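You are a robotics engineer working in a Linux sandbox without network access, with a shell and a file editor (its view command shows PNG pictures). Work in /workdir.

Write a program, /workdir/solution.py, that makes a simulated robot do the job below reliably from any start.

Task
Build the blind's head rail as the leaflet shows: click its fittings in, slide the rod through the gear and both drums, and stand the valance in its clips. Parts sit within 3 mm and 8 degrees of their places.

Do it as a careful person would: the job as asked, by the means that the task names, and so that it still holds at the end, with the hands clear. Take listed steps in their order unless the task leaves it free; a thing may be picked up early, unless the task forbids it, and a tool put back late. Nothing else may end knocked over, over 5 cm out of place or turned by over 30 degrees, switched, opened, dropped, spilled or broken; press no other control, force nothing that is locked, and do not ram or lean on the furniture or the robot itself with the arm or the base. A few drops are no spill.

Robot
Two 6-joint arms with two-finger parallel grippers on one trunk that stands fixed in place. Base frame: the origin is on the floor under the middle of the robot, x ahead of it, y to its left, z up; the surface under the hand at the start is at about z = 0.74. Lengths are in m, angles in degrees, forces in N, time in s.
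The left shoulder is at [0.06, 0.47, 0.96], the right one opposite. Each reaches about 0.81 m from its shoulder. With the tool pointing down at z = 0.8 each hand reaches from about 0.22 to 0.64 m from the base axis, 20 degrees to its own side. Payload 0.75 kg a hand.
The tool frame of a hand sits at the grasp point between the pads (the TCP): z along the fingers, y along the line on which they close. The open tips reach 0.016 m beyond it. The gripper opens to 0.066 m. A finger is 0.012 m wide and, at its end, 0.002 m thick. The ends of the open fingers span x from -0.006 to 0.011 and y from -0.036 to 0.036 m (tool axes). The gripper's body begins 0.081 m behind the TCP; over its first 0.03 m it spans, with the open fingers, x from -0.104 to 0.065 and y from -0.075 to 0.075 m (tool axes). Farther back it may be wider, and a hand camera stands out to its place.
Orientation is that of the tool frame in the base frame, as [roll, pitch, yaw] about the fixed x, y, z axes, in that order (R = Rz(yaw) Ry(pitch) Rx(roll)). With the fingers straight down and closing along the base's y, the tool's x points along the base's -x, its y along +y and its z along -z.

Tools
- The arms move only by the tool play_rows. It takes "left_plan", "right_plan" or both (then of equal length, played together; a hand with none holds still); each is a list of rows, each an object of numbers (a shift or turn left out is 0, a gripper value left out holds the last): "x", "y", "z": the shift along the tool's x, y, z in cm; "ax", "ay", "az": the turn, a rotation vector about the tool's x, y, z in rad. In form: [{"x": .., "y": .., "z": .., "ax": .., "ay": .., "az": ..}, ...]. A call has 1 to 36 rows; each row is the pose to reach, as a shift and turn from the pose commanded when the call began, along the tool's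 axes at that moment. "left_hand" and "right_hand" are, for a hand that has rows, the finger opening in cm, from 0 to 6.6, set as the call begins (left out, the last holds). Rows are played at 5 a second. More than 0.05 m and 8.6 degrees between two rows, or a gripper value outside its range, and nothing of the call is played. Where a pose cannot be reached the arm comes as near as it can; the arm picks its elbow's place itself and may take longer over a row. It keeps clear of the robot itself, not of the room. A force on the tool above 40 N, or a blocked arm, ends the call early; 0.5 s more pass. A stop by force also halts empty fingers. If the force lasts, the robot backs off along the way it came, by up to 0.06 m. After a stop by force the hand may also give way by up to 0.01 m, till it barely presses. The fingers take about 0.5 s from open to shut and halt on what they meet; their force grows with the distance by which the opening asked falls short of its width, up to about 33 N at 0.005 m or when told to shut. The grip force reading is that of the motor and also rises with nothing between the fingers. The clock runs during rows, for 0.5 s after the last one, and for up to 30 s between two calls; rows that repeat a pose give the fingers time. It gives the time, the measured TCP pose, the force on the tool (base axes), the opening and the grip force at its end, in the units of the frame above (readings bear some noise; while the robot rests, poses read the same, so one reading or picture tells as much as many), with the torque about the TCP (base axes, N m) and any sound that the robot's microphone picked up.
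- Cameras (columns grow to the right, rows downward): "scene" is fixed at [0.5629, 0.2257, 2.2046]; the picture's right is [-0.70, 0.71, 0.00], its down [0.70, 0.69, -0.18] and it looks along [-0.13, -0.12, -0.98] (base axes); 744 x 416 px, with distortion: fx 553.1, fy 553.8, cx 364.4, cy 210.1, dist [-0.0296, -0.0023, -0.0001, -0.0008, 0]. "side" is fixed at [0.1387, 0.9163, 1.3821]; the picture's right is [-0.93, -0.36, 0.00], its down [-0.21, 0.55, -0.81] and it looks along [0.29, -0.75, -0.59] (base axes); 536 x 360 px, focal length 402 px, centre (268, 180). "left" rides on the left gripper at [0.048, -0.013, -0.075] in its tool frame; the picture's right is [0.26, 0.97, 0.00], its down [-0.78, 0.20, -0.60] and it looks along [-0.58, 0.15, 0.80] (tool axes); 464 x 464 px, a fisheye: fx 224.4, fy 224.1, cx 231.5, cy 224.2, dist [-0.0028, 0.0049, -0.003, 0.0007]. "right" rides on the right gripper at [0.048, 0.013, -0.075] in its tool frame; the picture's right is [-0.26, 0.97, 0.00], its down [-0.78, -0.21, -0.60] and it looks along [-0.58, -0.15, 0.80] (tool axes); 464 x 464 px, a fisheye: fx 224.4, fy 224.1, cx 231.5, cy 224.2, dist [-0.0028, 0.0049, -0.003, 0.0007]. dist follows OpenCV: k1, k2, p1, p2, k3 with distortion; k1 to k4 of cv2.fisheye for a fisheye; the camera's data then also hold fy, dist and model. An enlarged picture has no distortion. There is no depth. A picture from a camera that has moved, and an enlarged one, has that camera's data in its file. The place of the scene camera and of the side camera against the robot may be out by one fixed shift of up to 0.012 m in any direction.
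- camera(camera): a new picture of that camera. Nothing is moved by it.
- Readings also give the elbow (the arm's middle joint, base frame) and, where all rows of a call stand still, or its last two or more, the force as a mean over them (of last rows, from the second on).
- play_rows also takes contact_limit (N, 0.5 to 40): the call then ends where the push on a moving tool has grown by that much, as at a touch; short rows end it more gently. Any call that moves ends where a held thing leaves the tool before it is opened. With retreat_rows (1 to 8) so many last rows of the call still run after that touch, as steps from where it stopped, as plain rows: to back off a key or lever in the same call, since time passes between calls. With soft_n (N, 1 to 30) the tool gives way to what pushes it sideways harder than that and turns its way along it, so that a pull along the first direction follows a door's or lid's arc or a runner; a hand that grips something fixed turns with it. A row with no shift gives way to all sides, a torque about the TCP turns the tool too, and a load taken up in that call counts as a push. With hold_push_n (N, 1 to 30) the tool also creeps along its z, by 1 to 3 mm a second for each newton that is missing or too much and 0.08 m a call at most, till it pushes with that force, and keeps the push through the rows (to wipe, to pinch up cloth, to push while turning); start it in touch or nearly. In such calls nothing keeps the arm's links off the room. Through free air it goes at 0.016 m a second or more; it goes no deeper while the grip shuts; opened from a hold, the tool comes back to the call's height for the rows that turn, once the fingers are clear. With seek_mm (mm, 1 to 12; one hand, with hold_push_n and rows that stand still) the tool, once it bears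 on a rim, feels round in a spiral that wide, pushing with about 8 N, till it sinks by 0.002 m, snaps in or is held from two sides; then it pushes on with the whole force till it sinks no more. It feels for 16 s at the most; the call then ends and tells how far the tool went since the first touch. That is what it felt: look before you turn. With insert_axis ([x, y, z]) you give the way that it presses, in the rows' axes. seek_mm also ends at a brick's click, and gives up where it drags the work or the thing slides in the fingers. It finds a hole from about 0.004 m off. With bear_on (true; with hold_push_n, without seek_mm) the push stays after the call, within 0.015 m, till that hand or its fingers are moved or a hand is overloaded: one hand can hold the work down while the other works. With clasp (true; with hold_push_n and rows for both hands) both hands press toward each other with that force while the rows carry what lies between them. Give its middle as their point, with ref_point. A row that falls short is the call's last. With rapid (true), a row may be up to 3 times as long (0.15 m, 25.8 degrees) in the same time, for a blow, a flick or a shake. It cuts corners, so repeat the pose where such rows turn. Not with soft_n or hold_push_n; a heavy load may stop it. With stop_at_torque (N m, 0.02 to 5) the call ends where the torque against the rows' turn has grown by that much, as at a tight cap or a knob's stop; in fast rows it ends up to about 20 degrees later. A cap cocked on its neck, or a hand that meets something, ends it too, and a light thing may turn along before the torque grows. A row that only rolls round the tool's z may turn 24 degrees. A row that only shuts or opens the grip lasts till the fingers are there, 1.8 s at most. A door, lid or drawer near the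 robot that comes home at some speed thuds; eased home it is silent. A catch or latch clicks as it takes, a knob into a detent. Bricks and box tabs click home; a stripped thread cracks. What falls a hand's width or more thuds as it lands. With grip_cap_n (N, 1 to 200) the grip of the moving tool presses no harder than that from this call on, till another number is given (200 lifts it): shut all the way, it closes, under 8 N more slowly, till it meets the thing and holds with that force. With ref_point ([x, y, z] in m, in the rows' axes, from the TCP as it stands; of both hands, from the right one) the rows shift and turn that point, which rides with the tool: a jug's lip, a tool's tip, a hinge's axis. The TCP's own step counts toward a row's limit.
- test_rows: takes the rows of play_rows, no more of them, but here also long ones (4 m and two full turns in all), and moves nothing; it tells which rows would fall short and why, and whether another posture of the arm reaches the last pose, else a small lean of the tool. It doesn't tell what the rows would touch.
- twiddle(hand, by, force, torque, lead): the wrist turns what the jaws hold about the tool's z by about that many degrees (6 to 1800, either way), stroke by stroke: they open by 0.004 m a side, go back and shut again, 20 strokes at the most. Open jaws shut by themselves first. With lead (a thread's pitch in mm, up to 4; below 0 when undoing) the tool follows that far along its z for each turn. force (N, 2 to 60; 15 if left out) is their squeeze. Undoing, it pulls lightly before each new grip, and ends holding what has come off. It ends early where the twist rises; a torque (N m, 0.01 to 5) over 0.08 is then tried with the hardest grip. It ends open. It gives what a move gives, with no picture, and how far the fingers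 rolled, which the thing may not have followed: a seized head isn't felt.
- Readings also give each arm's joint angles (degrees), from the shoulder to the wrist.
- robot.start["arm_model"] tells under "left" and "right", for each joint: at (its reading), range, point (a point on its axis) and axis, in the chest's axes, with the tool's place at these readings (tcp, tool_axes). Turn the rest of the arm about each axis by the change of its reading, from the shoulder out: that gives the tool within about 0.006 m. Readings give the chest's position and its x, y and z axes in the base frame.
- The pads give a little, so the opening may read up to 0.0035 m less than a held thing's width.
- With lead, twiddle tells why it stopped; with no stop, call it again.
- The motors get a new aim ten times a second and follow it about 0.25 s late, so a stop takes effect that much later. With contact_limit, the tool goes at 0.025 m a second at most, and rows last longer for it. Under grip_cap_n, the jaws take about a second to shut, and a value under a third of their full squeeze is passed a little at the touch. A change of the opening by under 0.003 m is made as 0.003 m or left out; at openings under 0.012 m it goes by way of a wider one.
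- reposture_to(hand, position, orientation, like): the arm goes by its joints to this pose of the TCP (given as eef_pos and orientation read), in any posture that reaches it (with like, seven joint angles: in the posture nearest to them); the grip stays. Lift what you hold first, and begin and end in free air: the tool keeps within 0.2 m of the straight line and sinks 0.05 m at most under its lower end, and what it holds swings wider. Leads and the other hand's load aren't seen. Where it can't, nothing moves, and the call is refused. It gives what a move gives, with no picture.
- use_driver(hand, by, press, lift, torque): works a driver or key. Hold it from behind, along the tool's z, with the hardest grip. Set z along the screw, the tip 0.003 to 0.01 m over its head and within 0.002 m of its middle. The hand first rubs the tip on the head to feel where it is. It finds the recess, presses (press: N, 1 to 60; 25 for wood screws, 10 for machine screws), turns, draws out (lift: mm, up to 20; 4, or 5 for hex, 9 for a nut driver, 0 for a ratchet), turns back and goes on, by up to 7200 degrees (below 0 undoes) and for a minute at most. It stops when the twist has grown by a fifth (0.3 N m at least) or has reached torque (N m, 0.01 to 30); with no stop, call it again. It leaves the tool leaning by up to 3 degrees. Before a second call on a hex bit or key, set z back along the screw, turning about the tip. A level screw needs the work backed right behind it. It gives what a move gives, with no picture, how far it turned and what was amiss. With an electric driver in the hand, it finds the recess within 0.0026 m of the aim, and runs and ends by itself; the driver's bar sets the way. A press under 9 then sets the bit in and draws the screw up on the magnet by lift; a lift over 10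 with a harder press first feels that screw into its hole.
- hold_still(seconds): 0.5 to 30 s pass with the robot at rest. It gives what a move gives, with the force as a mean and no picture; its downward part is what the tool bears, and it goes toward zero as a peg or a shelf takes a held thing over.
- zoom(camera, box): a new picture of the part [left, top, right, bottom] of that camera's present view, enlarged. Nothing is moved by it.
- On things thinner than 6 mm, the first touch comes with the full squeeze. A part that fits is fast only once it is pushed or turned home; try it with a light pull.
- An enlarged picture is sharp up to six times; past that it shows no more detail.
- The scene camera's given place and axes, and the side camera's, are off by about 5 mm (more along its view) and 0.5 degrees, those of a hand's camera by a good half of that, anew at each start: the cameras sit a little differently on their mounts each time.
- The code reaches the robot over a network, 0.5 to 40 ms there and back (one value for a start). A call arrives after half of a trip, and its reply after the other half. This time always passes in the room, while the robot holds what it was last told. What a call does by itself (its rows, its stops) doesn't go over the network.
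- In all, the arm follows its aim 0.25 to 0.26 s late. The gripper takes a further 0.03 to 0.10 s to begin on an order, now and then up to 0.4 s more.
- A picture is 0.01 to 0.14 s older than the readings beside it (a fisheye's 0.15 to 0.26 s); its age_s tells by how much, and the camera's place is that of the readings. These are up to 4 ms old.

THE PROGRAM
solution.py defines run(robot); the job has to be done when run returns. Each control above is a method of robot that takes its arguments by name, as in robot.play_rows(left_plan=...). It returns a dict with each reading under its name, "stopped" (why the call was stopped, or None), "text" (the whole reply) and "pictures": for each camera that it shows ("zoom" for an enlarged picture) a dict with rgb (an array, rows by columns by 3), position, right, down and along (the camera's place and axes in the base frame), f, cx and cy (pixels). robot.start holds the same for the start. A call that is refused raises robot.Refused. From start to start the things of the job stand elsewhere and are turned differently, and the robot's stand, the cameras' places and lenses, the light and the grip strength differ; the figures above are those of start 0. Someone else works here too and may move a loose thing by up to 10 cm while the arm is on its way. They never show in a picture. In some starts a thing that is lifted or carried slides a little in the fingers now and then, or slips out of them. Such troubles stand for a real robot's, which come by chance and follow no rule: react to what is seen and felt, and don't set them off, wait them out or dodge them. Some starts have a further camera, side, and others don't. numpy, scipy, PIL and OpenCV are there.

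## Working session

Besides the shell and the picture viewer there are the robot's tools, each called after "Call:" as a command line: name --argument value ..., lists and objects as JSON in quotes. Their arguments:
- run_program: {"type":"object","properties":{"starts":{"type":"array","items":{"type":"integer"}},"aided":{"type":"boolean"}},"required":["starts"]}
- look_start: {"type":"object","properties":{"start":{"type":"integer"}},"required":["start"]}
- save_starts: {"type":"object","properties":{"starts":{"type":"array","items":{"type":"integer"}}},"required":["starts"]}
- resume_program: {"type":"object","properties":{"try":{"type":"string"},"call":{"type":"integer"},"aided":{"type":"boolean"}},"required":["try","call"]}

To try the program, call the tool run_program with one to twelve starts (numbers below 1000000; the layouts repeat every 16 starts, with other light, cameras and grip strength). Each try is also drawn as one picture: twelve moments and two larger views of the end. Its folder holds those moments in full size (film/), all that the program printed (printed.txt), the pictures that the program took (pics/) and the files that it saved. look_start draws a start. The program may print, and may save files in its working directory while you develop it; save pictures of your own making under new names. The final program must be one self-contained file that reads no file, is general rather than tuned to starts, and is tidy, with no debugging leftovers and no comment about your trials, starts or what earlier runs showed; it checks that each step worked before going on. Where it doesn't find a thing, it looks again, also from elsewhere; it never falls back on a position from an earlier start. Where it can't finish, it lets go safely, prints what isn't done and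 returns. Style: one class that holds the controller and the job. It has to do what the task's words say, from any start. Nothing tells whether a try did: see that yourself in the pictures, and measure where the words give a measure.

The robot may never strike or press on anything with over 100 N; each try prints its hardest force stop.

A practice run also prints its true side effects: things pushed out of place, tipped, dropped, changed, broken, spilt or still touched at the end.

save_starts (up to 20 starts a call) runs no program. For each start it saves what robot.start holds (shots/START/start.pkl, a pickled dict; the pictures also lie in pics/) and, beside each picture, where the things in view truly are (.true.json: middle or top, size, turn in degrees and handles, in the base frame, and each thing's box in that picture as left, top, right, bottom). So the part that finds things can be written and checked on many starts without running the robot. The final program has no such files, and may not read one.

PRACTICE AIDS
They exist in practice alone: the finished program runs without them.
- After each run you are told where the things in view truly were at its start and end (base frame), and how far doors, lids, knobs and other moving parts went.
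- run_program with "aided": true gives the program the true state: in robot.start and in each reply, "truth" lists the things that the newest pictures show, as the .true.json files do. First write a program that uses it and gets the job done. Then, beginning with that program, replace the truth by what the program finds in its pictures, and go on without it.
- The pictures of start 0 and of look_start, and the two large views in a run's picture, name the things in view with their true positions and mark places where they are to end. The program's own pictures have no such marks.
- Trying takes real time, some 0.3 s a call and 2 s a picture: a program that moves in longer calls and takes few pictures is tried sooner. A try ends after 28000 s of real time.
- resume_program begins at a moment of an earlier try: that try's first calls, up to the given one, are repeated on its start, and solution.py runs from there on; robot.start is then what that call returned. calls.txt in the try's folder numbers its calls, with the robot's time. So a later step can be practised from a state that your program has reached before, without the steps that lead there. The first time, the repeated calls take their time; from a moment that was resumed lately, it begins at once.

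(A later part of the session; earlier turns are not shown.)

```bash
cd /workdir && cat src/m_class.py src/n_know.py
```

```text
# ---------------------------------------------------------------- the job

DOUBT_UNITS = np.repeat([MM, DEG], 3)
JOINT_PLAY = np.array([0.04, 0.04, 0.05, 0.08, 0.08, 0.1]) * DEG
ARM_DOUBT = np.concatenate([np.array([1.6, 0.8, 0.8, 3, 3, 3]) * DEG, JOINT_PLAY, (3, 3, 3, 0.3, 0.3, 0) * DOUBT_UNITS])
FEELERS = [(0, 0), (0, 0), (1, 0), (-1, 0), (0, 1), (0, -1)]        # where to aim, try after try, at a gap
# A view is: metres along the rail, reach, height, and the hand's roll, pitch and spin.
CALIBRATION_VIEWS = [(-0.2, 0.42, 0.24, 0, 0, 0), (0, 0.52, 0.19, -20, -15, -130), (-0.1, 0.36, 0.17, 20, -25, -40),
                     (-0.25, 0.5, 0.16, 15, 10, 60), (-0.05, 0.45, 0.18, -15, -20, 150)]


class HeadRailJob:
    """Drives both arms, keeps track of where everything is, and builds the head rail."""

    def __init__(self, robot):
        self.robot, self.clicks = robot, 0
        self.covariance, self.nodes = np.zeros((0, 0)), []
        self.arms = [Record(name=name, side=side, at=self.grow(ARM_DOUBT), errors=np.zeros(18), joints=np.zeros(6),
                            chain=arm_chain(robot.start['arm_model'][name], robot.start['chest position']),
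                            drag=FRICTION.copy(), opening=OPEN, held=None, gripped=0, parked=False, finger_views=0,
                            lens=robot.start['pictures'][name])
                     for name, side in (('left', 1), ('right', -1))]
        self.read(robot.start)
        for arm in self.arms:
            mount = inverse(arm.reading) @ camera_pose(robot.start['pictures'][arm.name])
            arm.camera = self.add_node(mount, arm, (3, 3, 3, 0.3, 0.3, 0.3))
        self.scene = self.add_node(pose(robot.start['pictures']['scene']['position'], np.array([-Y, -X, -Z]).T), None,
                                   (7, 7, 10, 0.5, 0.5, 0.5))
        self.things = [self.add_node(pose((0.35, 0.15, TABLE)), None, np.zeros(6), kind=kind, lost=True, step=None)
                       for kind in [RAIL, BOARD, REST, LEAFLET, ROD, VALANCE, *FITTINGS] for _ in range(kind.count)]
        self.rail = self.thing_of(RAIL)

    # ------------------------------------------------------------ driving the arms

    def read(self, reply):
        """Takes in a reply's readings; the joint angles are sharpened by the finer reading of the tool's pose."""
        weight = np.array([1 / (0.05 * MM)] * 3 + [1 / (0.04 * DEG)] * 3)
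        for arm in self.arms:
            if arm.name + '_eef_pos' in reply:
                axes = Rotation.from_euler('xyz', reply[arm.name + '_orientation'], degrees=True).as_matrix()
                arm.reading = pose(reply[arm.name + '_eef_pos'], axes)
                q = np.array(reply[arm.name + '_joint angles'])[USED_JOINTS] * arm.chain.signs * DEG
                rates = joint_rates(arm.chain, q, arm.reading[:3, 3]) * weight[:, None]
                miss = gap(arm.reading, forward(arm.chain, q)) * weight
                self.note_joints(arm, q + np.linalg.solve(rates.T @ rates + np.eye(6) * weight[3] ** 2, rates.T @ miss))
                arm.width = reply[arm.name + '_grip_width']
        self.clicks += sum('snap' in line for line in reply['text'].splitlines() if line.startswith('heard'))
        return reply

    def take_over(self, arm):
        """Sets the arm's aim to where it stands, so that the commanded pose is known again."""
        arm.aim = arm.joints - sag(arm.chain, arm.joints)
        arm.command, like = forward(arm.chain, arm.aim), np.zeros(7)
        like[USED_JOINTS] = arm.aim * arm.chain.signs / DEG
        angles = Rotation.from_matrix(arm.command[:3, :3]).as_euler('xyz', degrees=True)
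        try:
            self.read(self.robot.reposture_to(hand=arm.name, position=arm.command[:3, 3].tolist(),
                                              orientation=angles.tolist(), like=like.tolist()))
        except self.robot.Refused:
            arm.aim, arm.command = arm.joints, arm.reading

    def play(self, arm, aims, opening=None):
        """Sends the motors through these joint aims. Raises RuntimeError if the robot stops on the way."""
        steps, aim, command = [], arm.aim, arm.command
        for goal in aims:
            goal = np.clip(goal, arm.chain.low + 0.3 * DEG, arm.chain.high - 0.3 * DEG)
            count = 1
            while True:
                between = [aim + (goal - aim) * (k + 1) / count for k in range(count)]
                frames = [forward(arm.chain, q) for q in between]
                moves = np.array([gap(b, a) for a, b in zip([command] + frames, frames)])
                excess = max(np.linalg.norm(moves[:, :3], axis=1).max() / 0.04,
                             np.linalg.norm(moves[:, 3:], axis=1).max() / (8 * DEG),
                             np.abs(goal - aim).max() / count / (10 * DEG))
                if excess <= 1:
                    break
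                count = math.ceil(count * excess)
            steps += zip(between, frames)
            aim, command = goal, frames[-1]
        if opening is not None:
            arm.opening = min(max(opening, 0.0), OPEN)
        while steps:
            rows, back = [], inverse(arm.command)
            while steps and len(rows) < 36:
                step = gap(back @ steps[0][1], np.eye(4))
                if np.linalg.norm(step[3:]) > 165 * DEG:
                    break
                rows.append(dict(zip(('x', 'y', 'z', 'ax', 'ay', 'az'), (step * (100, 100, 100, 1, 1, 1)).tolist())))
                arm.aim, arm.command = steps.pop(0)
            order = {arm.name + '_plan': rows}
            if opening is not None:
                order[arm.name + '_hand'], opening = float(100 * arm.opening), None
            stopped = self.read(self.robot.play_rows(**order))['stopped']
            if stopped:
                if 'left the tool' in stopped:
                    arm.gripped = math.inf
                self.take_over(arm)
                raise RuntimeError(f'the {arm.name} arm was stopped: {stopped}')

    def follow(self, arm, path, opening=None, rest=1):
        """Moves through these joint readings, with each aim set ahead by the joint's friction and sag."""
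        aims, before, lead = [], arm.joints, np.zeros(6)
        for q in path:
            lead = np.clip(lead + 8 * (q - before), -FRICTION, arm.drag)
            aims.append(q + lead - sag(arm.chain, q))
            before = q
        self.play(arm, aims + aims[-1:] * rest + [aims[-1] - lead], opening)

    def trace(self, arm, tools, point=None, opening=None):
        """Moves the tool through these poses, with most care for one of its points.

        The big joints stick, so those that would hardly move are left at rest and the wrist makes up for them.
        """
        path, start = self.joints_for(arm, np.array(tools)), arm.joints
        rates = joint_rates(arm.chain, path[-1], apply(tools[-1], TIP[:3, 3] if point is None else point))
        idle = (np.arange(6) < 3) & (np.abs(path - start).max(0) * np.linalg.norm(rates[:3], axis=0) < 2 * MM)
        rates *= np.array([1, 1, 0.4, 0.03, 0.03, 0.1])[:, None]
        path[:, ~idle] += (path - start)[:, idle] @ (np.linalg.pinv(rates[:, ~idle]) @ rates[:, idle]).T
        path[:, idle] = start[idle]
        self.follow(arm, path, opening)
        if path[-1, 1] - start[1] > 1.5 * DEG and abs(path[-1, 1] - arm.joints[1]) < 0.45 * DEG:
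            arm.drag[1] = np.clip(arm.drag[1] + 0.5 * (path[-1, 1] - arm.joints[1]), 0.4 * DEG, DEG)

    def glide(self, arm, tool, step=12 * MM, point=None, opening=None):
        """Moves the tool straight to this pose, by this much in each row and gently at the end."""
        here = self.place(arm)
        way = gap(tool, here)
        count = math.ceil(max(np.linalg.norm(way[:3]) / step, np.linalg.norm(way[3:]) / (5 * DEG), 1))
        self.trace(arm, [nudge(here, way * share) for share in (*(np.arange(1, count) / count), 1 - 0.3 / count, 1)], point, opening)

    def sink(self, arm, tool, step, point=None):
        """Lines the tool up over this pose, then lowers it plumb into it."""
        for _ in range(3):
            height = gap(self.place(arm), tool)[2]
            miss = self.joints_for(arm, pose(height * Z) @ tool) - arm.joints
            if np.abs(miss[[0, 2]] * (0.5, 0.4)).max() < 1.5 * MM and abs(miss[5]) < DEG:
                break
            self.trace(arm, [pose(height * Z) @ tool], point)
        heights = np.linspace(height, 0, math.ceil(abs(height) / step) + 1)
        self.trace(arm, [pose(up * Z) @ tool for up in heights], point)

    def set_fingers(self, arm, opening):
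        self.play(arm, [arm.aim] * 3, opening)

    def bear_down(self, arm, force, point, rows=5):
        """Builds up this force (base axes) at a point, from where the arm stands, and lets it go again."""
        start = arm.joints - sag(arm.chain, arm.joints)
        torques = joint_rates(arm.chain, arm.joints, point)[:3].T @ force
        self.play(arm, [start + GIVE * torques * min(k / rows, 1) for k in range(1, rows + 3)])
        self.follow(arm, [arm.joints], rest=0)

    # ------------------------------------------------------------ knowing where things are
    #
    # One Kalman filter holds the arms' joint errors, the cameras' places and the things' poses. Cameras and things
    # are nodes: each has a frame in its parent, which is the room (None), an arm's tool or another thing.

    def grow(self, spreads):
        """Adds independent errors to the filter and gives the index of the first."""
        at = len(self.covariance)
        self.covariance = np.pad(self.covariance, (0, len(spreads)))
        self.covariance[at:, at:] = np.diag(np.square(spreads))
        return at

    def add_node(self, frame, parent, doubt, **more):
        self.nodes.append(Record(at=self.grow(doubt * DOUBT_UNITS), frame=frame, parent=parent, **more))
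        return self.nodes[-1]

    def loosen(self, node, doubt, pivot=None):
        """Allows for an unseen movement of this size: mm and degrees, in the parent's axes, about the pivot."""
        span, spread = slice(node.at, node.at + 6), np.diag(doubt * DOUBT_UNITS)
        if pivot is not None:
            spread[:3] += cross_matrix(pivot - node.frame[:3, 3]) @ spread[3:]
        self.covariance[span, span] += spread @ spread.T

    def note_joints(self, arm, q):
        """Takes new joint readings. A joint that has moved has taken up its play anew."""
        kept = np.exp(-np.abs(q - arm.joints) / (3 * DEG))
        offsets, play, foot = np.split(arm.at + np.arange(15), [6, 12])
        arm.errors[6:12] *= kept
        self.covariance[play] *= kept[:, None]
        self.covariance[:, play] *= kept
        self.covariance[play, play] += (1 - kept ** 2) * JOINT_PLAY ** 2
        self.covariance[offsets, offsets] += np.abs(q - arm.joints) * (0.03 * DEG) ** 2
        self.covariance[foot, foot] += np.abs(q - arm.joints)[:5].sum() * (0.2 * MM) ** 2
        arm.joints = q

    @staticmethod
    def footing(arm):
        """How the whole arm stands apart from where it is said to."""
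        return nudge(pose(arm.chain.shoulder), arm.errors[12:]) @ pose(-arm.chain.shoulder)

    def tool_at(self, arm, q):
        """Where the tool truly is at these joint readings."""
        return self.footing(arm) @ forward(arm.chain, q + arm.errors[:6] + arm.errors[6:12])

    def joints_for(self, arm, tools):
        """The joint readings at which the tool truly has these poses."""
        return solve_joints(arm.chain, inverse(self.footing(arm)) @ tools) - arm.errors[:6] - arm.errors[6:12]

    def place(self, node):
        if node is None:
            return np.eye(4)
        if node in self.arms:
            return self.tool_at(node, node.joints)
        return self.place(node.parent) @ node.frame

    def rates(self, node, point):
        """How the filter's errors nudge a frame at this point that rides on the node."""
        out = np.zeros((6, len(self.covariance)))
        while node is not None and node not in self.arms:
            if node.at is not None:
                parent = self.place(node.parent)
                out[:, node.at:node.at + 6] = np.kron(np.eye(2), parent[:3, :3])
                out[:3, node.at + 3:node.at + 6] = cross_matrix(apply(parent, node.frame[:3, 3]) - point) @ parent[:3, :3]
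            node = node.parent
        if node is not None:
            out[:, node.at:node.at + 12] = np.tile(joint_rates(node.chain, node.joints + node.errors[:6], point), 2)
            out[:, node.at + 12:node.at + 18] = np.eye(6)
            out[:3, node.at + 15:node.at + 18] = cross_matrix(node.chain.shoulder - point)
        return out

    def relative_rates(self, node, other):
        """How the filter's errors nudge the node as seen from the other one."""
        point = self.place(node)[:3, 3]
        return np.kron(np.eye(2), self.place(other)[:3, :3].T) @ (self.rates(node, point) - self.rates(other, point))

    def relative(self, node, other):
        return inverse(self.place(other)) @ self.place(node)

    def thing_of(self, kind):
        return next(thing for thing in self.things if thing.kind is kind)

    def middle_of(self, thing):
        return apply(self.place(thing), thing.kind.body.centre)

    def restate(self, thing, parent, frame, doubt, rates=None):
        """Gives the thing this pose in the parent; its errors are rates @ the filter's errors, plus the doubt."""
        span = slice(thing.at, thing.at + 6)
        rates = np.zeros((6, len(self.covariance))) if rates is None else rates
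        thing.frame, thing.parent = frame, parent
        self.covariance[span] = rates @ self.covariance
        self.covariance[:, span] = self.covariance @ rates.T
        self.loosen(thing, doubt)

    def attach(self, thing, parent, doubt):
        """From now on the thing rides on this parent."""
        self.restate(thing, parent, self.relative(thing, parent), doubt, self.relative_rates(thing, parent))

    def sighted(self, thing, camera, frame, doubt):
        """The camera has shown the thing lying on the table in this pose, so the camera's errors are in it."""
        middle = apply(frame, thing.kind.body.centre)
        ray, keep = middle - self.place(camera)[:3, 3], np.diag([1.0, 1, 1, 0, 0, 1])
        keep[:3, 2] -= ray / ray[2]
        self.restate(thing, None, frame, doubt, keep @ self.rates(camera, middle))

    def update(self, rates, information, pull):
        """Takes in a measurement of rates @ errors, given by its information and its pull."""
        spread = self.covariance @ rates.T
        gain = spread @ np.linalg.inv(np.eye(len(rates)) + information @ rates @ spread)
        step = gain @ pull
        self.covariance -= gain @ information @ spread.T
        self.covariance = (self.covariance + self.covariance.T) / 2
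        for arm in self.arms:
            arm.errors += step[arm.at:arm.at + 18]
        for node in self.nodes:
            node.frame = nudge(node.frame, step[node.at:node.at + 6])

    # ------------------------------------------------------------ measuring in pictures

    def fingers(self, arm):
        return [Record(side=side, at=None, parent=arm, frame=pose(side * arm.width / 2 * Y), kind=Record(body=body))
                for side, body in zip((1, -1), FINGERS)]

    def screens(self, camera, but=()):
        """All that may hide a thing from this camera, as (body, pose in the room)."""
        found = [(thing.kind.body, self.place(thing)) for thing in self.things if thing not in but and not thing.lost]
        for arm in self.arms:
            if camera.parent is arm:
                found.append((PALM, self.place(arm)))
                for finger, root in zip(self.fingers(arm), FINGER_ROOTS):
                    found += [(body, self.place(finger)) for body in (root, finger.kind.body)
                              if all(body is not thing.kind.body for thing in but)]
        return found + [(PLATFORM, np.eye(4))]

    def fit(self, picture, camera, things):
        """Fits these things together to the picture, within what the filter allows. Nothing is learnt yet."""
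        back = inverse(self.place(camera))
        rates = np.vstack([self.relative_rates(thing, camera) for thing in things])
        floor = np.concatenate([np.repeat([0.12 * MM + 0.0006 * np.linalg.norm(self.relative(thing, camera)[:3, 3]),
                                           0.1 * MM / thing.kind.body.radius], 3) for thing in things]) ** 2
        sizes, axes = np.linalg.eigh(1.5 * rates @ self.covariance @ rates.T + np.diag(floor))
        items = [(thing.kind.body, back @ self.place(thing)) for thing in things]
        fit = fit_edges(picture, items + [(body, back @ frame) for body, frame in self.screens(camera, things)],
                        len(things), axes * np.sqrt(sizes))
        if fit is not None:
            fit.rates, fit.floor = rates, floor
            fit.step = np.concatenate([gap(frame, item[1]) for frame, item in zip(fit.frames, items)])
        return fit

    def learn(self, fit, good):
        """Takes the fitted poses of the good things into the filter."""
        used = np.repeat(good, 6)
        information = fit.information * np.outer(used, used)
        soften = np.linalg.inv(np.eye(len(used)) + information * fit.floor)
        self.update(fit.rates, soften @ information, soften @ (fit.gradient * used + information @ fit.step))

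    def in_view(self, picture, camera, thing):
        """How many pixels of this thing's edges the picture should show."""
        back = inverse(self.place(camera))
        items = [(thing.kind.body, self.place(thing))] + self.screens(camera, [thing])
        return 5 * edge_samples(picture, [(body, back @ frame) for body, frame in items], 0, 5.0, 400).weight.sum()

    def measure(self, picture, camera, things, least=0.3):
        """Measures these things together. Tells for each whether the picture shows it where it is expected."""
        fit = self.fit(picture, camera, things)
        if fit is None:
            return np.zeros(len(things), bool)
        good = (fit.found > least) & (fit.amount > 15)
        self.learn(fit, good)
        for thing, found in zip(things, fit.found):
            thing.found = found
        return good
```

```bash
cd /workdir && cat src/o_see.py src/p_plan.py
```

```text
    # ------------------------------------------------------------ looking

    def snap(self, camera, box=None):
        if box is None:
            return self.read(self.robot.camera(camera=camera))['pictures'][camera]
        return self.read(self.robot.zoom(camera=camera, box=[int(side) for side in box]))['pictures']['zoom']

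    def close_up(self, arm, middle):
        """An enlarged picture from the hand's camera around this point."""
        point, size = apply(inverse(self.place(arm.camera)), middle), np.array(arm.lens['rgb'].shape[1::-1])
        part = size * np.clip(0.12 / np.linalg.norm(point), 0.2, 0.5)
        corner = np.clip(project(arm.lens, point) - part / 2, 0, size - part)
        return self.snap(arm.name, (*corner, *(corner + part)))

    def look(self, arm, things, middle=None, more=3, least=0.3):
        """Measures these things, and some around them, with the hand's camera; enlarged if a middle is given."""
        picture = self.snap(arm.name) if middle is None else self.close_up(arm, middle)
        if not arm.held and arm.finger_views < 12:
            arm.finger_views += 1
            self.measure(picture, arm.camera, self.fingers(arm))
        others = [thing for thing in self.things if thing not in things and not thing.lost and thing.kind is not LEAFLET]
        shown = np.array([self.in_view(picture, arm.camera, thing) for thing in others])
        together = things + [others[k] for k in np.argsort(-shown)[:more] if shown[k] > 80]
        for thing in things:
            behind = [other for other in together if other is not thing and other.kind.long and thing.parent in self.arms]
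            self.notice_shift(self.without(picture, arm.camera, behind), arm.camera, thing)
        return self.measure(picture, arm.camera, together, least)[:len(things)] if together else []

    def without(self, picture, camera, things):
        """The picture with the edges of these things dulled, so that they aren't taken for another's."""
        fit, faint = self.fit(picture, camera, things) if things else None, prepare(picture)['faint'].copy()
        for frame, edges in zip(fit.frames, fit.samples) if fit else ():
            strokes = project(picture, apply(frame, edges.points[:, None] + edges.along[:, None] * [[-2 * MM], [2 * MM]]))
            cv2.polylines(faint, list(np.rint(strokes).astype(np.int32)), False, 300, 3)
        return dict(picture, faint=faint)

    def notice_shift(self, picture, camera, thing):
        """Lets the thing's pose go if the picture shows it clearly better some way off: slid in the fingers, or pushed."""
        expected, before = self.fit(picture, camera, [thing]), self.covariance.copy()
        if expected is None or expected.amount[0] < 25:
            return
        spin = 0.2 / thing.kind.body.radius
        if thing.parent in self.arms:
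            self.loosen(thing, (3, 0.2, 3, 0.5, 4 + spin / 2, 0.5), TIP[:3, 3])
        else:
            self.loosen(thing, (5, 5, 0, 0, 0, spin))
        moved = self.fit(picture, camera, [thing])
        if moved is not None and moved.found[0] > max(expected.found[0] + 0.08, 0.35) and moved.amount[0] > 0.7 * expected.amount[0]:
            self.learn(moved, [True])
        else:
            self.covariance = before

    def calibrate(self, arm):
        """Looks at the work from several sides, which shows how far the arm is from its readings."""
        for along, reach, height, roll, pitch, spin in CALIBRATION_VIEWS:
            facing = self.viewpoint(arm, apply(self.place(self.rail), (along * arm.side, 0, 0)), reach, height)
            self.go_to(arm, facing @ turn(Y, pitch) @ turn(X, -roll) @ turn(Z, spin))
            self.look(arm, [], more=10)

    # ------------------------------------------------------------ searching

    @staticmethod
    def viewpoint(arm, point, reach=0.55, height=0.15):
        """The pose in which the hand looks down on this point past its fingers, or toward it if it is out of reach."""
        x, y, _ = point - arm.chain.shoulder
        return (pose((*arm.chain.shoulder[:2], TABLE + height)) @ turn(Z, math.atan2(y, x) / DEG)
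                @ pose(np.clip(math.hypot(x, y) + 0.03, 0.25, reach) * X) @ DOWN)

    def hover_over(self, point):
        """Brings the nearer hand's camera over this point, and gives that arm."""
        arm = self.arms[int(point[1] < 0)]
        self.go_to(arm, self.viewpoint(arm, point), None if arm.held else OPEN)
        return arm

    def scene_view(self, area):
        """The table from above, with this area of it taken in enlarged pictures."""
        whole = self.snap('scene')
        camera, size = camera_pose(whole), np.array(whole['rgb'].shape[1::-1])
        pixels = project(whole, apply(inverse(camera), box(np.arange(*area[:2], 0.01), np.arange(*area[2:], 0.01), (TABLE + 0.01,))))
        pixels, pictures = pixels[((pixels > 0) & (pixels < size)).all(1)], [whole]
        tile = size * min(GRAIN * whole['f'] / (camera[2, 3] - TABLE), 1)

        def corners(values, k):
            count = math.ceil((np.ptp(values) + 6) / (tile[k] - 6))
            return np.clip(np.linspace(values.min() - 3, values.max() + 3 - tile[k], count), 0, size[k] - tile[k])

        for top in corners(pixels[:, 1], 1) if len(pixels) else ():
            for left in corners(pixels[np.abs(pixels[:, 1] - top - tile[1] / 2) <= tile[1] / 2 + 4, 0], 0):
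                pictures.append(self.snap('scene', (left, top, left + tile[0], top + tile[1])))
        return overhead([(picture, camera_pose(picture)) for picture in pictures], WORK_AREA)

    def take_note(self, thing, seen, camera):
        doubt = (2, 2, 3, 8, 8, 3) if seen.leaning else (2, 1, 0.1, 0.1, 0.1, 0.3) if seen.kind.long else (0.8, 0.8, 0.1, 0.1, 0.1, 2)
        self.sighted(thing, camera, seen.frame, doubt)
        thing.lost = False

    def refind(self, view, things, hidden):
        """Finds these things anew in the scene camera's view. Those that it doesn't show are left as they were."""
        things, known = list(things), self.obstacles(things + hidden)
        for seen in find_things(view, self.place(self.scene), [thing.kind for thing in things], known):
            middle = apply(seen.frame, seen.kind.body.centre)
            distance, thing = min(((np.linalg.norm(self.middle_of(thing) - middle), thing) for thing in things
                                   if thing.kind is seen.kind), key=lambda one: one[0])
            things.remove(thing)
            if thing.lost or distance > 8 * MM:
                self.take_note(thing, seen, self.scene)

    def survey(self):
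        """Takes both arms out of the way and finds all loose things with the scene camera, the large ones first."""
        for arm in self.arms:
            self.park(arm)
        view, rest = self.scene_view((0.17, 0.78, -0.42, 0.8)), self.thing_of(REST)
        first = rest.lost
        self.refind(view, [self.rail, self.thing_of(BOARD), rest], self.things)
        for kind, frame in ON_REST if first and not rest.lost else ():
            self.restate(self.thing_of(kind), rest, frame, (1.5, 1.5, 0.3, 0.1, 0.2, 0.4))
            self.thing_of(kind).lost = False
        small = [thing for thing in self.things if thing.kind in FITTINGS and (thing.parent is None or thing.lost)]
        self.refind(view, [thing for thing in self.things if thing.lost and thing.kind in (LEAFLET, ROD, VALANCE)], small)
        self.refind(view, small, [])

    def inspect(self, thing, spot):
        """Looks closely for the thing around this spot, in whatever way it may lie. Tells whether it is there."""
        arm, thing.lost = self.hover_over(spot), True
        self.look(arm, [])
        camera, reach = self.place(arm.camera), 0.12 + thing.kind.body.radius
        view = overhead([(self.snap(arm.name), camera), (self.close_up(arm, spot), camera)],
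                        (spot[0] - reach, spot[0] + reach, spot[1] - reach, spot[1] + reach))
        for seen in find_things(view, camera_pose(view), [thing.kind], self.screens(arm.camera)):
            self.take_note(thing, seen, arm.camera)
            thing.lost = not self.look(arm, [thing], self.middle_of(thing), least=0.38)[0]
        return not thing.lost

    def search(self, thing):
        """Looks for a lost thing where it was last, then where the scene camera shows it, then all over the table."""
        last = self.middle_of(thing) * (1, 1, 0) + TABLE * Z
        if self.inspect(thing, last):
            return
        self.survey()
        if not thing.lost and self.inspect(thing, self.middle_of(thing)):
            return
        spots = box((0.27, 0.44, 0.6), np.arange(-0.35, 0.72, 0.175), (TABLE,))
        if not any(self.inspect(thing, spot) for spot in spots[np.argsort(np.linalg.norm(spots - last, axis=1))]):
            raise RuntimeError(f'the {thing.kind.name} is nowhere to be seen')

    # ------------------------------------------------------------ planning

    def obstacles(self, but=()):
        return [(thing.kind.body, self.place(thing)) for thing in self.things
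                if thing not in but and not thing.lost] + [(PLATFORM, np.eye(4))]

    def posture_cost(self, arm, tools):
        """What it costs to bring the tool to these poses from above."""
        lean = np.arccos(np.clip(-tools[..., 2, 2], -1, 1)) / (45 * DEG)
        return (np.maximum(*(strain(arm.chain, self.joints_for(arm, shift(z=up) @ tools)) for up in (0, 70)))
                + 0.6 * lean ** 2 + np.where(np.abs(tools[..., 2, 1]) < 0.36, 8 * tools[..., 2, 1] ** 2, np.inf))

    @staticmethod
    def opening_for(tool, width, obstacles, own, least):
        """The best opening with which to come down around a thing or to leave it, and what its tightness costs."""
        shut, best = hand_room(tool, width, obstacles), (np.inf, width)
        for slack in (16 * MM, 10 * MM, 6 * MM, 3.5 * MM):
            opening = min(max(width + slack, 0.0125), OPEN)
            if shut > 0.3 * MM and slack >= least:
                room = min(shut, hand_room(tool, opening, obstacles))
                around = min(hand_room(shift(z=up) @ tool, opening, [own]) for up in (0, 8, 16))
                if min(room, around) > 0.3 * MM:
                    tight = (max(1 - room / (4 * MM), 0) ** 2 * 1.5 + max(1 - around / least, 0) ** 2)
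                    best = min(best, (tight - slack, opening))
        return best

    def table_grid(self, step):
        """Points just above the table, as far as it is known from what stood on it."""
        edges = ConvexHull(self.table_marks[self.table_marks[:, 2] < TABLE + 0.01, :2]).equations
        grid = box(np.arange(*WORK_AREA[:2], step), np.arange(*WORK_AREA[2:], step), (TABLE + 0.003,))
        return grid[(grid[:, :2] @ edges[:, :2].T + edges[:, 2]).max(1) < -0.03]

    def free_spots(self, thing, most=24):
        """Places on the table where there is room to put this small thing down."""
        others, grid, spots = self.obstacles([thing]), self.table_grid(0.01), []
        room = np.minimum(clearance(grid, others, 0.08), clearance(grid + 0.015 * Z, others, 0.08))
        room -= thing.kind.body.radius + 0.004
        while len(spots) < most and room.max() > 0:
            spots.append(grid[np.argmax(room - 0.01 * np.linalg.norm(grid - self.place(self.rail)[:3, 3], axis=1) - (room <= 0))])
            room[np.linalg.norm(grid - spots[-1], axis=1) < 0.05] = -1
        return np.array(spots).reshape(-1, 3) * (1, 1, 0) + TABLE * Z

    def stations(self, thing):
        """Poses in which the thing can wait for a new grip: one list for each of its rests, then those on the board's fin."""
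        spots, board = self.free_spots(thing), self.thing_of(BOARD)
        lying = [[pose(spot) @ turn(Z, yaw) @ rest for spot in spots for yaw in range(0, 360, 20)]
                 for rest in thing.kind.rests[:thing.kind.steady]]
        hanging = [self.place(board) @ frame for frame in ON_FIN if thing.kind is CLIP and not board.lost]
        others = self.obstacles([thing, board])
        return [*lying, [frame for frame in hanging if clearance(apply(frame, thing.kind.body.corners), others).min() > 0.008]]

    def ways_to_hold(self, thing, rough):
        """The thing's tools, widths, costs and twists: of its proper grips, then of twisted ones or of the one it is in."""
        ways = [thing.kind.grips]
        if thing.parent in self.arms:
            twist = np.cross(Y, thing.frame[:3, np.argmax(np.abs(thing.frame[1, :3]))])
            ways.append(Record(tools=[inverse(thing.frame)], widths=[thing.parent.gripped], costs=[0], twists=[twist]))
        elif rough:
            more = twisted(thing.kind.grips)
            near = np.isfinite([self.posture_cost(arm, self.place(thing) @ more.tools) for arm in self.arms]).any(0)
            ways.append(Record(**{key: values[near] for key, values in vars(more).items()}))
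        return [np.concatenate([getattr(way, key) for way in ways]) for key in ('tools', 'widths', 'costs', 'twists')]

    def plan(self, thing, goals, detours=False, rough=False):
        """The first leg of the cheapest way to bring the thing into one of these poses, or None.

        With detours, a way may put the thing down a few times, to turn it over or to pass it to the other hand.
        A hold is an arm with a grip at a station, which is a pose of the thing; station 0 is where the thing is now.
        """
        kind, holder = thing.kind, thing.parent if thing.parent in self.arms else None
        tools, widths, costs, twists = self.ways_to_hold(thing, rough)
        square = np.linalg.norm(twists, axis=1) < (20 if kind.long else 7.5) * DEG
        groups = [[self.place(thing)], goals, *(self.stations(thing) if detours else [[]])]
        stations, holds, first = np.array([frame for frames in groups for frame in frames]), [], 0
        for frames in filter(len, groups):
            room = np.array([[hand_room(frames[0] @ tool, width, [], care) for care in (1, 2.5)] for tool, width in zip(tools, widths)])
            usable = np.flatnonzero((room[:, 0] > MM) & (square | (frames is not goals and frames is not groups[-1])))
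            extra = costs / 2 + np.maximum(-room[:, 1], 0) / (4 * MM) + 0.5 * (frames is groups[-1])
            for side, arm in enumerate(self.arms):
                cost = self.posture_cost(arm, np.array(frames)[:, None] @ tools[usable]) + extra[usable]
                at, grip = np.nonzero(np.isfinite(cost))
                holds.append(np.array([first + at, 2 * usable[grip] + side, cost[at, grip]]))
            first += len(frames)
        holds = np.hstack(holds)
        if holder:
            holds = np.column_stack([(0, 2 * len(tools) - 2 + self.arms.index(holder), 0), holds[:, holds[0] > 0]])
        at, grip, cost = holds[0].astype(int), holds[1].astype(int), holds[2]
        final, hangs = (at > 0) & (at <= len(goals)), at >= len(stations) - len(groups[-1])
        obstacles, openings = self.obstacles([thing]), {0: None} if holder else {}

        def examine(k):
            frame, way = stations[at[k]], grip[k] // 2
            tight, openings[k] = self.opening_for(frame @ tools[way], widths[way], obstacles, (kind.body, frame),
                                                  (3 if final[k] else 5) * MM)
            cost[k] += tight

        def cheapest(values, keys):
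            return np.flatnonzero(keys)[np.argmin(values[keys])]

        for k in np.flatnonzero(at <= len(goals))[bool(holder):] if detours else ():
            examine(k)
        for _ in range(2000):
            taken, legs = np.where(at == 0, cost, np.inf), []
            for _ in range(4 if detours else 1):
                by_grip, by_station = np.full(2 * len(tools), np.inf), np.full(len(stations), np.inf)
                np.minimum.at(by_grip, grip, taken)
                put = by_grip[grip] + cost
                legs.append((taken, put))
                np.minimum.at(by_station, at, np.where(at > len(goals), put, np.inf))
                taken = by_station[at] + cost + 1.5
            totals = [put[final].min(initial=np.inf) for _, put in legs]
            if not np.isfinite(min(totals)):
                return None
            way, ends = [], final
            for taken, put in legs[np.argmin(totals)::-1]:
                way.insert(0, cheapest(put, ends))
                way.insert(0, cheapest(taken, grip == grip[way[0]]))
                ends = at == at[way[0]]
            fresh = [k for k in way if k not in openings]
            if not fresh:
                (pick, put), used = way[:2], grip[way[0]] // 2
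                return Record(arm=self.arms[grip[pick] % 2], grip=tools[used], width=widths[used], twist=twists[used],
                              opening=openings[pick], frame=stations[at[put]], release=openings[put], final=final[put],
                              hangs=hangs[put], cost=min(totals), legs=len(way) // 2,
                              sweep=np.vstack([hand_points(stations[at[k]] @ tools[grip[k] // 2], openings[k] or 0) for k in way]))
            for k in set(fresh):
                examine(k)
        return None

    def next_leg(self, thing, goals):
        direct = self.plan(thing, goals)
        if direct and direct.cost < 2.5:
            return direct
        return self.plan(thing, goals, True) or (None if thing.parent in self.arms else self.plan(thing, goals, True, True))

    def in_the_way(self, thing, goals):
        """The loose things that keep this one from its goals, and the points that the hand would sweep without them."""
        loose = [other for other in self.things if other.kind in (*FITTINGS, VALANCE) and other.step is None
                 and other is not thing and not other.lost]
        for other in loose:
            other.lost = True
        leg = self.next_leg(thing, goals)
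        for other in loose:
            other.lost = False
        if leg is None:
            return [], None
        rooms = [clearance(leg.sweep, [(other.kind.body, self.place(other))], 0.03).min() for other in loose]
        return [loose[k] for k in np.argsort(rooms) if rooms[k] < 0.025], leg.sweep

    def places_aside(self, thing, sweep):
        """Poses on the table in which this loose thing is out of the hand's sweep."""
        if thing.kind is VALANCE:
            return self.standing_places(thing)
        up = self.place(thing)[2, :3]
        rest = max(thing.kind.rests[:thing.kind.steady], key=lambda rest: max(rest[2, :3] @ twin[:3, :3] @ up for twin in thing.kind.twins))
        return [pose(spot) @ turn(Z, yaw) @ rest for spot in self.free_spots(thing, 60) for yaw in range(0, 360, 20)
                if np.linalg.norm((sweep - spot)[:, :2], axis=1).min() > 0.05]

    def rail_move(self):
        """A short way along the table that brings the rail's seats better within reach, or None if none is needed."""
        rail, others = self.place(self.rail), self.obstacles([self.rail])
        seats = apply(rail, [step.seat[:3, 3] for step in STEPS if step.kind in (GEAR, LOCK, CRADLE)])
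        outline = apply(rail, box(np.linspace(-0.222, 0.222, 75), (-0.028, -0.014, 0, 0.014, 0.028), (0.004,)))

        def stretch(move):
            reach = np.min([np.linalg.norm((seats + move - arm.chain.shoulder)[:, :2], axis=1) for arm in self.arms], axis=0)
            return np.linalg.norm(np.maximum(reach - 0.6, 0)) + 0.1 * np.linalg.norm(move)

        def rooms(move):
            return np.array([clearance(outline + move, [other], 0.022).min() for other in others])

        here = np.zeros(3)
        for move in sorted(box(np.arange(-0.04, 0.001, 0.004), np.arange(-0.04, 0.041, 0.004), (0,)), key=stretch):
            if stretch(move) < stretch(here) - 0.012 and np.linalg.norm(move) <= 0.04 and (rooms(move) > rooms(here) - MM).all():
                return move
        return None

    def standing_places(self, valance):
        """Poses in which the valance stands free on the table, as far from other things as can be."""
        others, grid = self.obstacles([valance]), self.table_grid(0.02)
        line = box(np.linspace(-0.225, 0.225, 31), (0,), (0.003, 0.03, 0.05))
        frames = [pose((x, y, TABLE)) @ turn(Z, yaw) for x, y, _ in grid for yaw in range(0, 180, 15)]
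        frames = [frame for frame in frames if np.isfinite(self.posture_cost(self.arms[0], frame @ shift(z=45) @ DOWN))]
        rooms = [clearance(apply(frame, line), others, 0.07).min() for frame in frames]
        return [frames[k] for k in np.argsort(rooms)[::-1][:40] if rooms[k] > max(max(rooms) - 0.015, 0.015)]
```

```bash
cd /workdir && cat src/q_moves.py src/r_job.py src/y_run.py
```

```text
    # ------------------------------------------------------------ moving about

    def moving_points(self, arm, tool):
        """Points on the hand and on what it holds, with the tool in this pose."""
        points = hand_points(tool, arm.width)
        if arm.held:
            body = arm.held.kind.body
            points = np.vstack([points, apply(tool @ arm.held.frame, np.vstack([body.corners, body.points[::12]]))])
        return points

    def raised(self, arm, tool):
        """This pose of the tool, lifted to the cruising height."""
        return pose(max(CRUISE - self.moving_points(arm, tool)[:, 2].min(), 0) * Z) @ tool

    def travel(self, arm, goal, opening=None):
        """Swings the arm to these joint readings, with the shoulder lifted wherever the way would be too low."""
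        if self.moving_points(arm, self.place(arm))[:, 2].min() < CRUISE - 0.012:
            self.rise(arm)
        way, obstacles = goal - arm.joints, self.obstacles([arm.held])
        count = math.ceil(np.abs(way / (np.array([3.2, 3.2, 4, 6, 6, 6.5]) * DEG)).max()) + 2
        shares = np.cumsum(np.minimum(np.minimum(np.arange(count), np.arange(count)[::-1]) + 1, 3))
        path, lifts = arm.joints + way * (shares / shares[-1])[:, None], np.zeros(count)

        def spare(q):
            points = self.moving_points(arm, self.tool_at(arm, q))
            return min(points[:, 2].min() - CRUISE + 0.005, clearance(points, obstacles, 0.03).min() - 0.02)

        least = min(spare(arm.joints), spare(goal), 0) - MM
        for k, q in enumerate(path[:-1]):
            while lifts[k] < 40 * DEG and spare(q - lifts[k] * np.eye(6)[1]) < least:
                lifts[k] += DEG
        path[:-1, 1] -= np.maximum(lifts - 1.5 * DEG * np.abs(np.arange(count) - np.arange(count)[:, None]), 0).max(1)[:-1]
        arm.parked = False
        self.follow(arm, path, opening, rest=2)

    def park(self, arm):
        if not arm.parked:
            self.travel(arm, np.array([75 * arm.side, -30, 115, 0, 95, 0]) * DEG, None if arm.held else OPEN)
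            arm.parked = True

    def go_to(self, arm, tool, opening=None):
        """Brings the tool over this pose, at least at the cruising height, with the other arm out of the way."""
        self.park(self.arms[arm.side > 0])
        self.travel(arm, self.joints_for(arm, self.raised(arm, tool)), opening)

    # ------------------------------------------------------------ picking up and putting down

    def rise(self, arm):
        self.glide(arm, self.raised(arm, self.place(arm)), 9 * MM)

    @staticmethod
    def holds(arm):
        return arm.width > max(0.4 * arm.gripped, MM)

    def take_hold(self, arm, thing, tool, width, twist=0 * Z):
        """Comes down around the thing to this pose and shuts the fingers. The thing then rides on the tool."""
        over = apply(self.place(thing), thing.kind.body.corners)[:, 2].max() - hand_points(tool, arm.opening)[:, 2].min()
        self.glide(arm, pose((over + 0.004) * Z) @ tool)
        self.sink(arm, tool, 7 * MM)
        if np.linalg.norm(gap(tool @ TIP, self.place(arm) @ TIP)[:3]) > 1.5 * MM:
            self.glide(arm, tool)
        opening, askew = arm.opening, np.linalg.norm(twist)
        self.set_fingers(arm, 0)
        if not (width - 0.012 * askew) * math.cos(askew) - 4.5 * MM < arm.width < width + 2 * MM + 0.012 * askew:
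            self.set_fingers(arm, opening)
            thing.lost = True
            raise RuntimeError(f'the fingers missed the {thing.kind.name}')
        arm.held, arm.gripped = thing, arm.width
        arm.way_back = Record(arm=arm, frame=self.place(thing), release=opening)
        settled = gap(inverse(self.place(arm) @ TIP) @ tool @ TIP, np.eye(4)) * (1, 0, 1, 0, 1, 0) + (0, 0, 0, *(0.7 * twist))
        self.restate(thing, arm, nudge(TIP, settled) @ inverse(tool @ TIP) @ self.place(thing), (0, 0, 0, *(0.4 * twist / DEG)))
        self.loosen(thing, (0.8, 0.3, 0.8, 1, 0.5, 0.4) if thing.kind.long else (1.2, 0.3, 1.2, 1, 4, 1), TIP[:3, 3])

    def grasp(self, thing, leg):
        self.go_to(leg.arm, self.place(thing) @ leg.grip, leg.opening)
        if not self.look(leg.arm, [thing], None if thing.kind.long else self.middle_of(thing))[0]:
            thing.lost = True
            raise RuntimeError(f'the {thing.kind.name} is not where it was')
        self.take_hold(leg.arm, thing, self.place(thing) @ leg.grip, leg.width, leg.twist)

    def check_hold(self, arm):
        if not self.holds(arm):
            raise RuntimeError(f'the {arm.held.kind.name} has slipped from the fingers')

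    def pick(self, thing, leg):
        self.grasp(thing, leg)
        self.rise(leg.arm)
        self.check_hold(leg.arm)
        self.look(leg.arm, [thing], None if thing.kind.long else apply(self.place(leg.arm), TIP[:3, 3]), 0)

    def let_go(self, arm, opening):
        self.set_fingers(arm, opening)
        arm.held = None

    def put_down(self, thing, leg):
        arm = leg.arm
        self.go_to(arm, leg.frame @ inverse(thing.frame))
        self.check_hold(arm)
        self.look(arm, [thing], apply(self.place(arm), TIP[:3, 3]))
        tool = leg.frame @ inverse(thing.frame)
        self.glide(arm, shift(z=25 if thing.kind.long else 8) @ tool)
        self.sink(arm, shift(z=-1.5) @ tool, 4 * MM)
        self.let_go(arm, leg.release)
        self.sighted(thing, arm.camera, leg.frame, (1.5, 1.5, 0.1, 0.1, 0.1, 0.1 / thing.kind.body.radius))
        self.rise(arm)

    def recover(self):
        """After a trouble: lifts the hands, notes what has left them, and puts back what they still hold."""
        for arm in self.arms:
            if arm.held and not self.holds(arm):
                self.attach(arm.held, None, np.zeros(6))
                arm.held.lost, arm.held = True, None
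            self.rise(arm)
        for arm in self.arms:
            if arm.held:
                self.put_down(arm.held, arm.way_back)

    # ------------------------------------------------------------ lowering parts into the rail

    def seats(self, step):
        """The poses in the room that count as this step's seat."""
        return [self.place(self.rail) @ step.seat @ turn(X, roll) for roll in (range(-15, 16, 5) if step.kind.rolls else [0])]

    def offset(self, thing, base, seat):
        """How far the thing's middle is from this seat on the base, in mm along the base's axes."""
        centre = thing.kind.body.centre
        return (apply(self.relative(thing, base), centre) - apply(seat, centre)) / MM

    def click_home(self, arm, thing):
        clicks = self.clicks
        for force in (22, 30, 36):
            if self.clicks == clicks:
                self.bear_down(arm, -force * Z, self.middle_of(thing))

    def insert(self, thing, leg, base, gates, clicks=False):
        """Lowers the held thing onto the base gate by gate. Where it catches, it is lifted, measured anew and tried again."""
        arm, seat, before = leg.arm, inverse(self.place(base)) @ leg.frame, self.clicks

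        def goal(along, aside, height):
            return self.place(base) @ shift(along, aside * np.sign(seat[1, 1]), height) @ seat @ inverse(thing.frame)

        def passes(height, aside, feel, last):
            self.glide(arm, goal(feel[0], feel[1] + aside, height + 5), 8 * MM, thing.frame[:3, 3])
            self.check_hold(arm)
            self.look(arm, [thing, base], None if thing.kind.long else self.middle_of(thing) - 0.015 * Z)
            self.sink(arm, goal(feel[0], feel[1] + aside, -1 if last else height - 6), 3 * MM, thing.frame[:3, 3])
            reached = self.offset(thing, base, seat)[2]
            if not (last and clicks):
                return reached < (3 if last else height - 2.5)
            if reached < 6 and self.clicks == before:
                self.click_home(arm, thing)
            return self.clicks > before

        self.go_to(arm, goal(0, gates[0][1], 0))
        if not self.look(arm, [base, thing])[0]:
            raise RuntimeError(f'the {base.kind.name} is not where it was')
        for gate in gates:
            for feel in FEELERS:
                if passes(*gate, 1.2 * np.array(feel), gate is gates[-1]):
                    break
                self.loosen(base, (1, 1, 0, 0, 0, 0.2))
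                self.loosen(thing, (1, 0.1, 1, 0.5, 0.1 / thing.kind.body.radius, 0.5), TIP[:3, 3])
            else:
                raise RuntimeError(f'the {thing.kind.name} does not go in')
        self.let_go(arm, leg.release)
        self.loosen(base, (0.5, 0.5, 0, 0, 0, 0.15))
        self.restate(thing, base, seat, (1, 0.5, 0.5, 1, 0.3, 0.2) if thing.kind.long else (1, 1, 1.5, 2, 2, 2))
        self.rise(arm)
        return self.look(arm, [thing, base], None if thing.kind.long else self.middle_of(thing))[0]

    def bring(self, thing, leg, goals):
        """Takes the thing leg by leg until it is held for the last one, and gives that leg."""
        for _ in range(7):
            self.pick(thing, leg)
            leg = self.next_leg(thing, goals())
            if leg is None:
                break
            if leg.final:
                return leg
            if leg.hangs:
                self.insert(thing, leg, self.thing_of(BOARD), FIN_GATES)
            else:
                self.put_down(thing, leg)
            leg = self.next_leg(thing, goals())
            if leg is None:
                break
        raise RuntimeError(f'no way was found to bring the {thing.kind.name} on')

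    def make_room(self, thing, goals):
        """Puts the loose things that stand in this one's way aside, until there is a way."""
        blockers, sweep = self.in_the_way(thing, goals)
        for other in blockers:
            places = self.places_aside(other, sweep)
            leg = self.next_leg(other, places) if places else None
            if leg:
                self.put_down(other, self.bring(other, leg, lambda: places))
                if self.next_leg(thing, goals):
                    return

    def choose(self, step):
        """The loose thing that is easiest to bring to this step's seat, and the first leg of its way."""
        loose = [thing for thing in self.things if thing.kind is step.kind and thing.step is None]
        for remedy in (lambda thing: thing.lost and self.search(thing), lambda thing: self.inspect(thing, self.middle_of(thing)),
                       lambda thing: thing.lost or self.make_room(thing, self.seats(step))):
            for thing in loose:
                remedy(thing)
            ways = [(thing, self.next_leg(thing, self.seats(step))) for thing in loose if not thing.lost]
            if any(leg for _, leg in ways):
                return min((way for way in ways if way[1]), key=lambda way: way[1].cost)
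        raise RuntimeError(f'no way was found to bring {step.name} to its place')

    def fit_part(self, step):
        thing, leg = self.choose(step)
        shown = self.insert(thing, self.bring(thing, leg, lambda: self.seats(step)), self.rail, step.gates, step.clicks)
        if not step.clicks:
            middle = None if thing.kind.long else self.middle_of(thing)
            thing.lost = not (shown or self.look(self.hover_over(self.middle_of(thing)), [thing, self.rail], middle)[0])
            if thing.lost or np.linalg.norm(self.offset(thing, self.rail, step.seat)) > 2.5:
                raise RuntimeError(f'{step.name} is not in its place')
        thing.step = step

    # ------------------------------------------------------------ the rod

    def rod_tip(self, rod):
        """How far along the rail the rod's front end is, in mm."""
        return apply(self.relative(rod, self.rail), ROD_TIP * MM * X)[0] / MM

    def slide(self, arm, tip, feel=(0, 0), step=6 * MM):
        """Moves the held rod along the holes' axis until its front end is this far along the rail."""
        rod = arm.held
        roll = rotvec(self.relative(rod, self.rail)[:3, :3])[0] / DEG
        self.glide(arm, self.place(self.rail) @ shift(tip - ROD_TIP, feel[0], ROD_AXIS + feel[1]) @ turn(X, roll) @ inverse(rod.frame),
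                   step, apply(rod.frame, ROD_TIP * MM * X))

    def watch_rod(self, arm):
        """Measures the held rod against the rail. The fingers hide its front end, so the other hand looks too."""
        rod, other = arm.held, self.arms[arm.side > 0]
        self.loosen(self.rail, (0.5, 1.5, 0, 0, 0, 0.15))
        self.loosen(rod, (0.3, 0.1, 0.3, 0.1, 0.3, 0.2), TIP[:3, 3])
        self.look(arm, [rod, self.rail])
        if not other.parked:
            self.look(other, [rod, self.rail], apply(self.place(rod), (0.15, 0, 0)))

    def thread(self, arm, until):
        """Slides the held rod on to there, with care at each hole on the way."""
        rod = arm.held
        for hole in HOLES:
            if self.rod_tip(rod) < hole + 6 and until > hole + 12:
                for feel in 2 * np.array(FEELERS):
                    self.slide(arm, hole - 10)
                    self.watch_rod(arm)
                    for tip in (hole - 4, hole + 12):
                        self.slide(arm, tip, feel, 3 * MM)
                    self.watch_rod(arm)
                    if self.rod_tip(rod) > hole + 6:
                        break
                else:
                    raise RuntimeError('the tilt rod catches at a hole')
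        self.slide(arm, until)
        self.watch_rod(arm)

    def stroke(self, arm, until):
        """Threads the held rod, and leaves it in the holes or draws it out of them again, whatever happens."""
        rod = arm.held
        try:
            self.thread(arm, until)
        finally:
            tip = self.rod_tip(rod)
            if self.holds(arm) and tip < HOLES[1] + 20:
                self.slide(arm, HOLES[0] - 15)
            elif tip > HOLES[0] + 15:
                self.let_go(arm, 0.02)
                self.restate(rod, self.rail, shift(tip - ROD_TIP, 0, ROD_AXIS), (1.5, 0.5, 0.5, 0, 0.3, 0.3))
                self.rise(arm)

    def start_rod(self, rod):
        """Takes the rod and pushes it in from the left until the fingers are at the gear."""
        if rod.lost:
            self.search(rod)
        lined_up = self.place(self.rail) @ shift(HOLES[0] - 15 - ROD_TIP, 0, ROD_AXIS)
        leg = self.plan(rod, [lined_up @ turn(X, roll) for roll in range(-45, 46, 15)])
        if leg is None:
            raise RuntimeError('no way was found to bring the tilt rod to the gear')
        self.pick(rod, leg)
        arm, other = leg.arm, self.arms[leg.arm.side > 0]
        self.go_to(arm, leg.frame @ inverse(rod.frame))
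        self.travel(other, self.joints_for(other, self.viewpoint(other, apply(self.place(self.rail), (-0.2, 0, 0)))))
        if not self.look(other, [self.rail, rod])[0]:
            raise RuntimeError('the head rail is not where it was')
        self.slide(arm, HOLES[0] - 15)
        self.stroke(arm, HOLES[0] - 20 + ROD_TIP - (inverse(rod.frame) @ TIP)[0, 3] / MM)

    def pull_rod(self, rod, until):
        """Takes the rod between the drums, or behind the gear if it isn't that far yet, and slides it on."""
        tip = self.rod_tip(rod)
        start, end = (-50, 40) if tip > -35 else (tip - 200, HOLES[0] - 20)
        length, rail = min(end - start, until - tip), self.place(self.rail)
        costs = [sum(self.posture_cost(arm, rail @ shift(x, 0, ROD_AXIS) @ ROD_PULLS) for x in (start, start + length)) for arm in self.arms]
        side, way = np.unravel_index(np.argmin(costs), np.shape(costs))
        arm, grip = self.arms[side], shift(start, 0, ROD_AXIS) @ ROD_PULLS[way]
        self.go_to(arm, rail @ grip, 0.02)
        if not self.look(arm, [rod, self.rail]).all():
            raise RuntimeError('the tilt rod is not where it was')
        self.take_hold(arm, rod, self.place(self.rail) @ grip, 6 * MM)
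        self.stroke(arm, min(self.rod_tip(rod) + length, until))

    def fit_rod(self, step):
        rod, home = self.thing_of(ROD), step.seat[0, 3] / MM + ROD_TIP
        if rod.parent is not self.rail:
            self.start_rod(rod)
        for _ in range(6):
            if self.rod_tip(rod) > home - 10:
                end = apply(self.place(rod), -ROD_TIP * MM * X)
                if self.look(self.hover_over(end), [rod, self.rail], end).all() and self.rod_tip(rod) > home - 1.5:
                    rod.step = step
                    return
            self.pull_rod(rod, home + 1.5)
        raise RuntimeError('the tilt rod does not go all the way in')

    # ------------------------------------------------------------ the whole job

    def shift_rail(self):
        """Slides the empty rail a little way along the table, if its seats are at the edge of the arms' reach."""
        move, start = self.rail_move(), self.place(self.rail)
        leg = None if move is None else self.plan(self.rail, [pose(move) @ start])
        if leg:
            self.grasp(self.rail, leg)
            try:
                self.glide(leg.arm, pose(move) @ self.place(leg.arm), 4 * MM)
            finally:
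                self.let_go(leg.arm, leg.release)
                self.sighted(self.rail, leg.arm.camera, pose(move) @ start, (3, 3, 0.1, 0.1, 0.1, 1.5))
                self.rise(leg.arm)
            self.look(leg.arm, [self.rail])

    def prepare(self):
        for arm in self.arms:
            self.take_over(arm)
        self.survey()
        if self.rail.lost:
            self.search(self.rail)
        self.table_marks = np.vstack([apply(frame, body.corners) for body, frame in self.obstacles()[:-1]])
        for arm in self.arms:
            self.calibrate(arm)
        self.shift_rail()

    def carry_out(self, step):
        """Does one step of the leaflet. After a trouble it tidies up, looks at the table afresh and tries again."""
        for tries in range(8):
            try:
                if tries:
                    self.recover()
                    if not any(thing.lost for thing in self.things if thing.kind is step.kind):
                        self.survey()
                return self.fit_rod(step) if step.kind is ROD else self.fit_part(step)
            except (RuntimeError, self.robot.Refused) as trouble:
                print(f'While fitting {step.name}: {trouble}.')
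        raise RuntimeError(f'{step.name} could not be fitted')

    def run(self):
        try:
            self.prepare()
            for step in STEPS:
                self.carry_out(step)
        except Exception as trouble:
            print(f'Giving up: {trouble}.')
        try:
            self.recover()
            for arm in self.arms:
                self.park(arm)
        except Exception as trouble:
            print(f'The hands could not be cleared: {trouble}.')
        undone = [step.name for step in STEPS if not any(thing.step is step for thing in self.things)]
        print(f'Not done: {", ".join(undone)}.' if undone else 'The head rail is built.')


def run(robot):
    HeadRailJob(robot).run()
```

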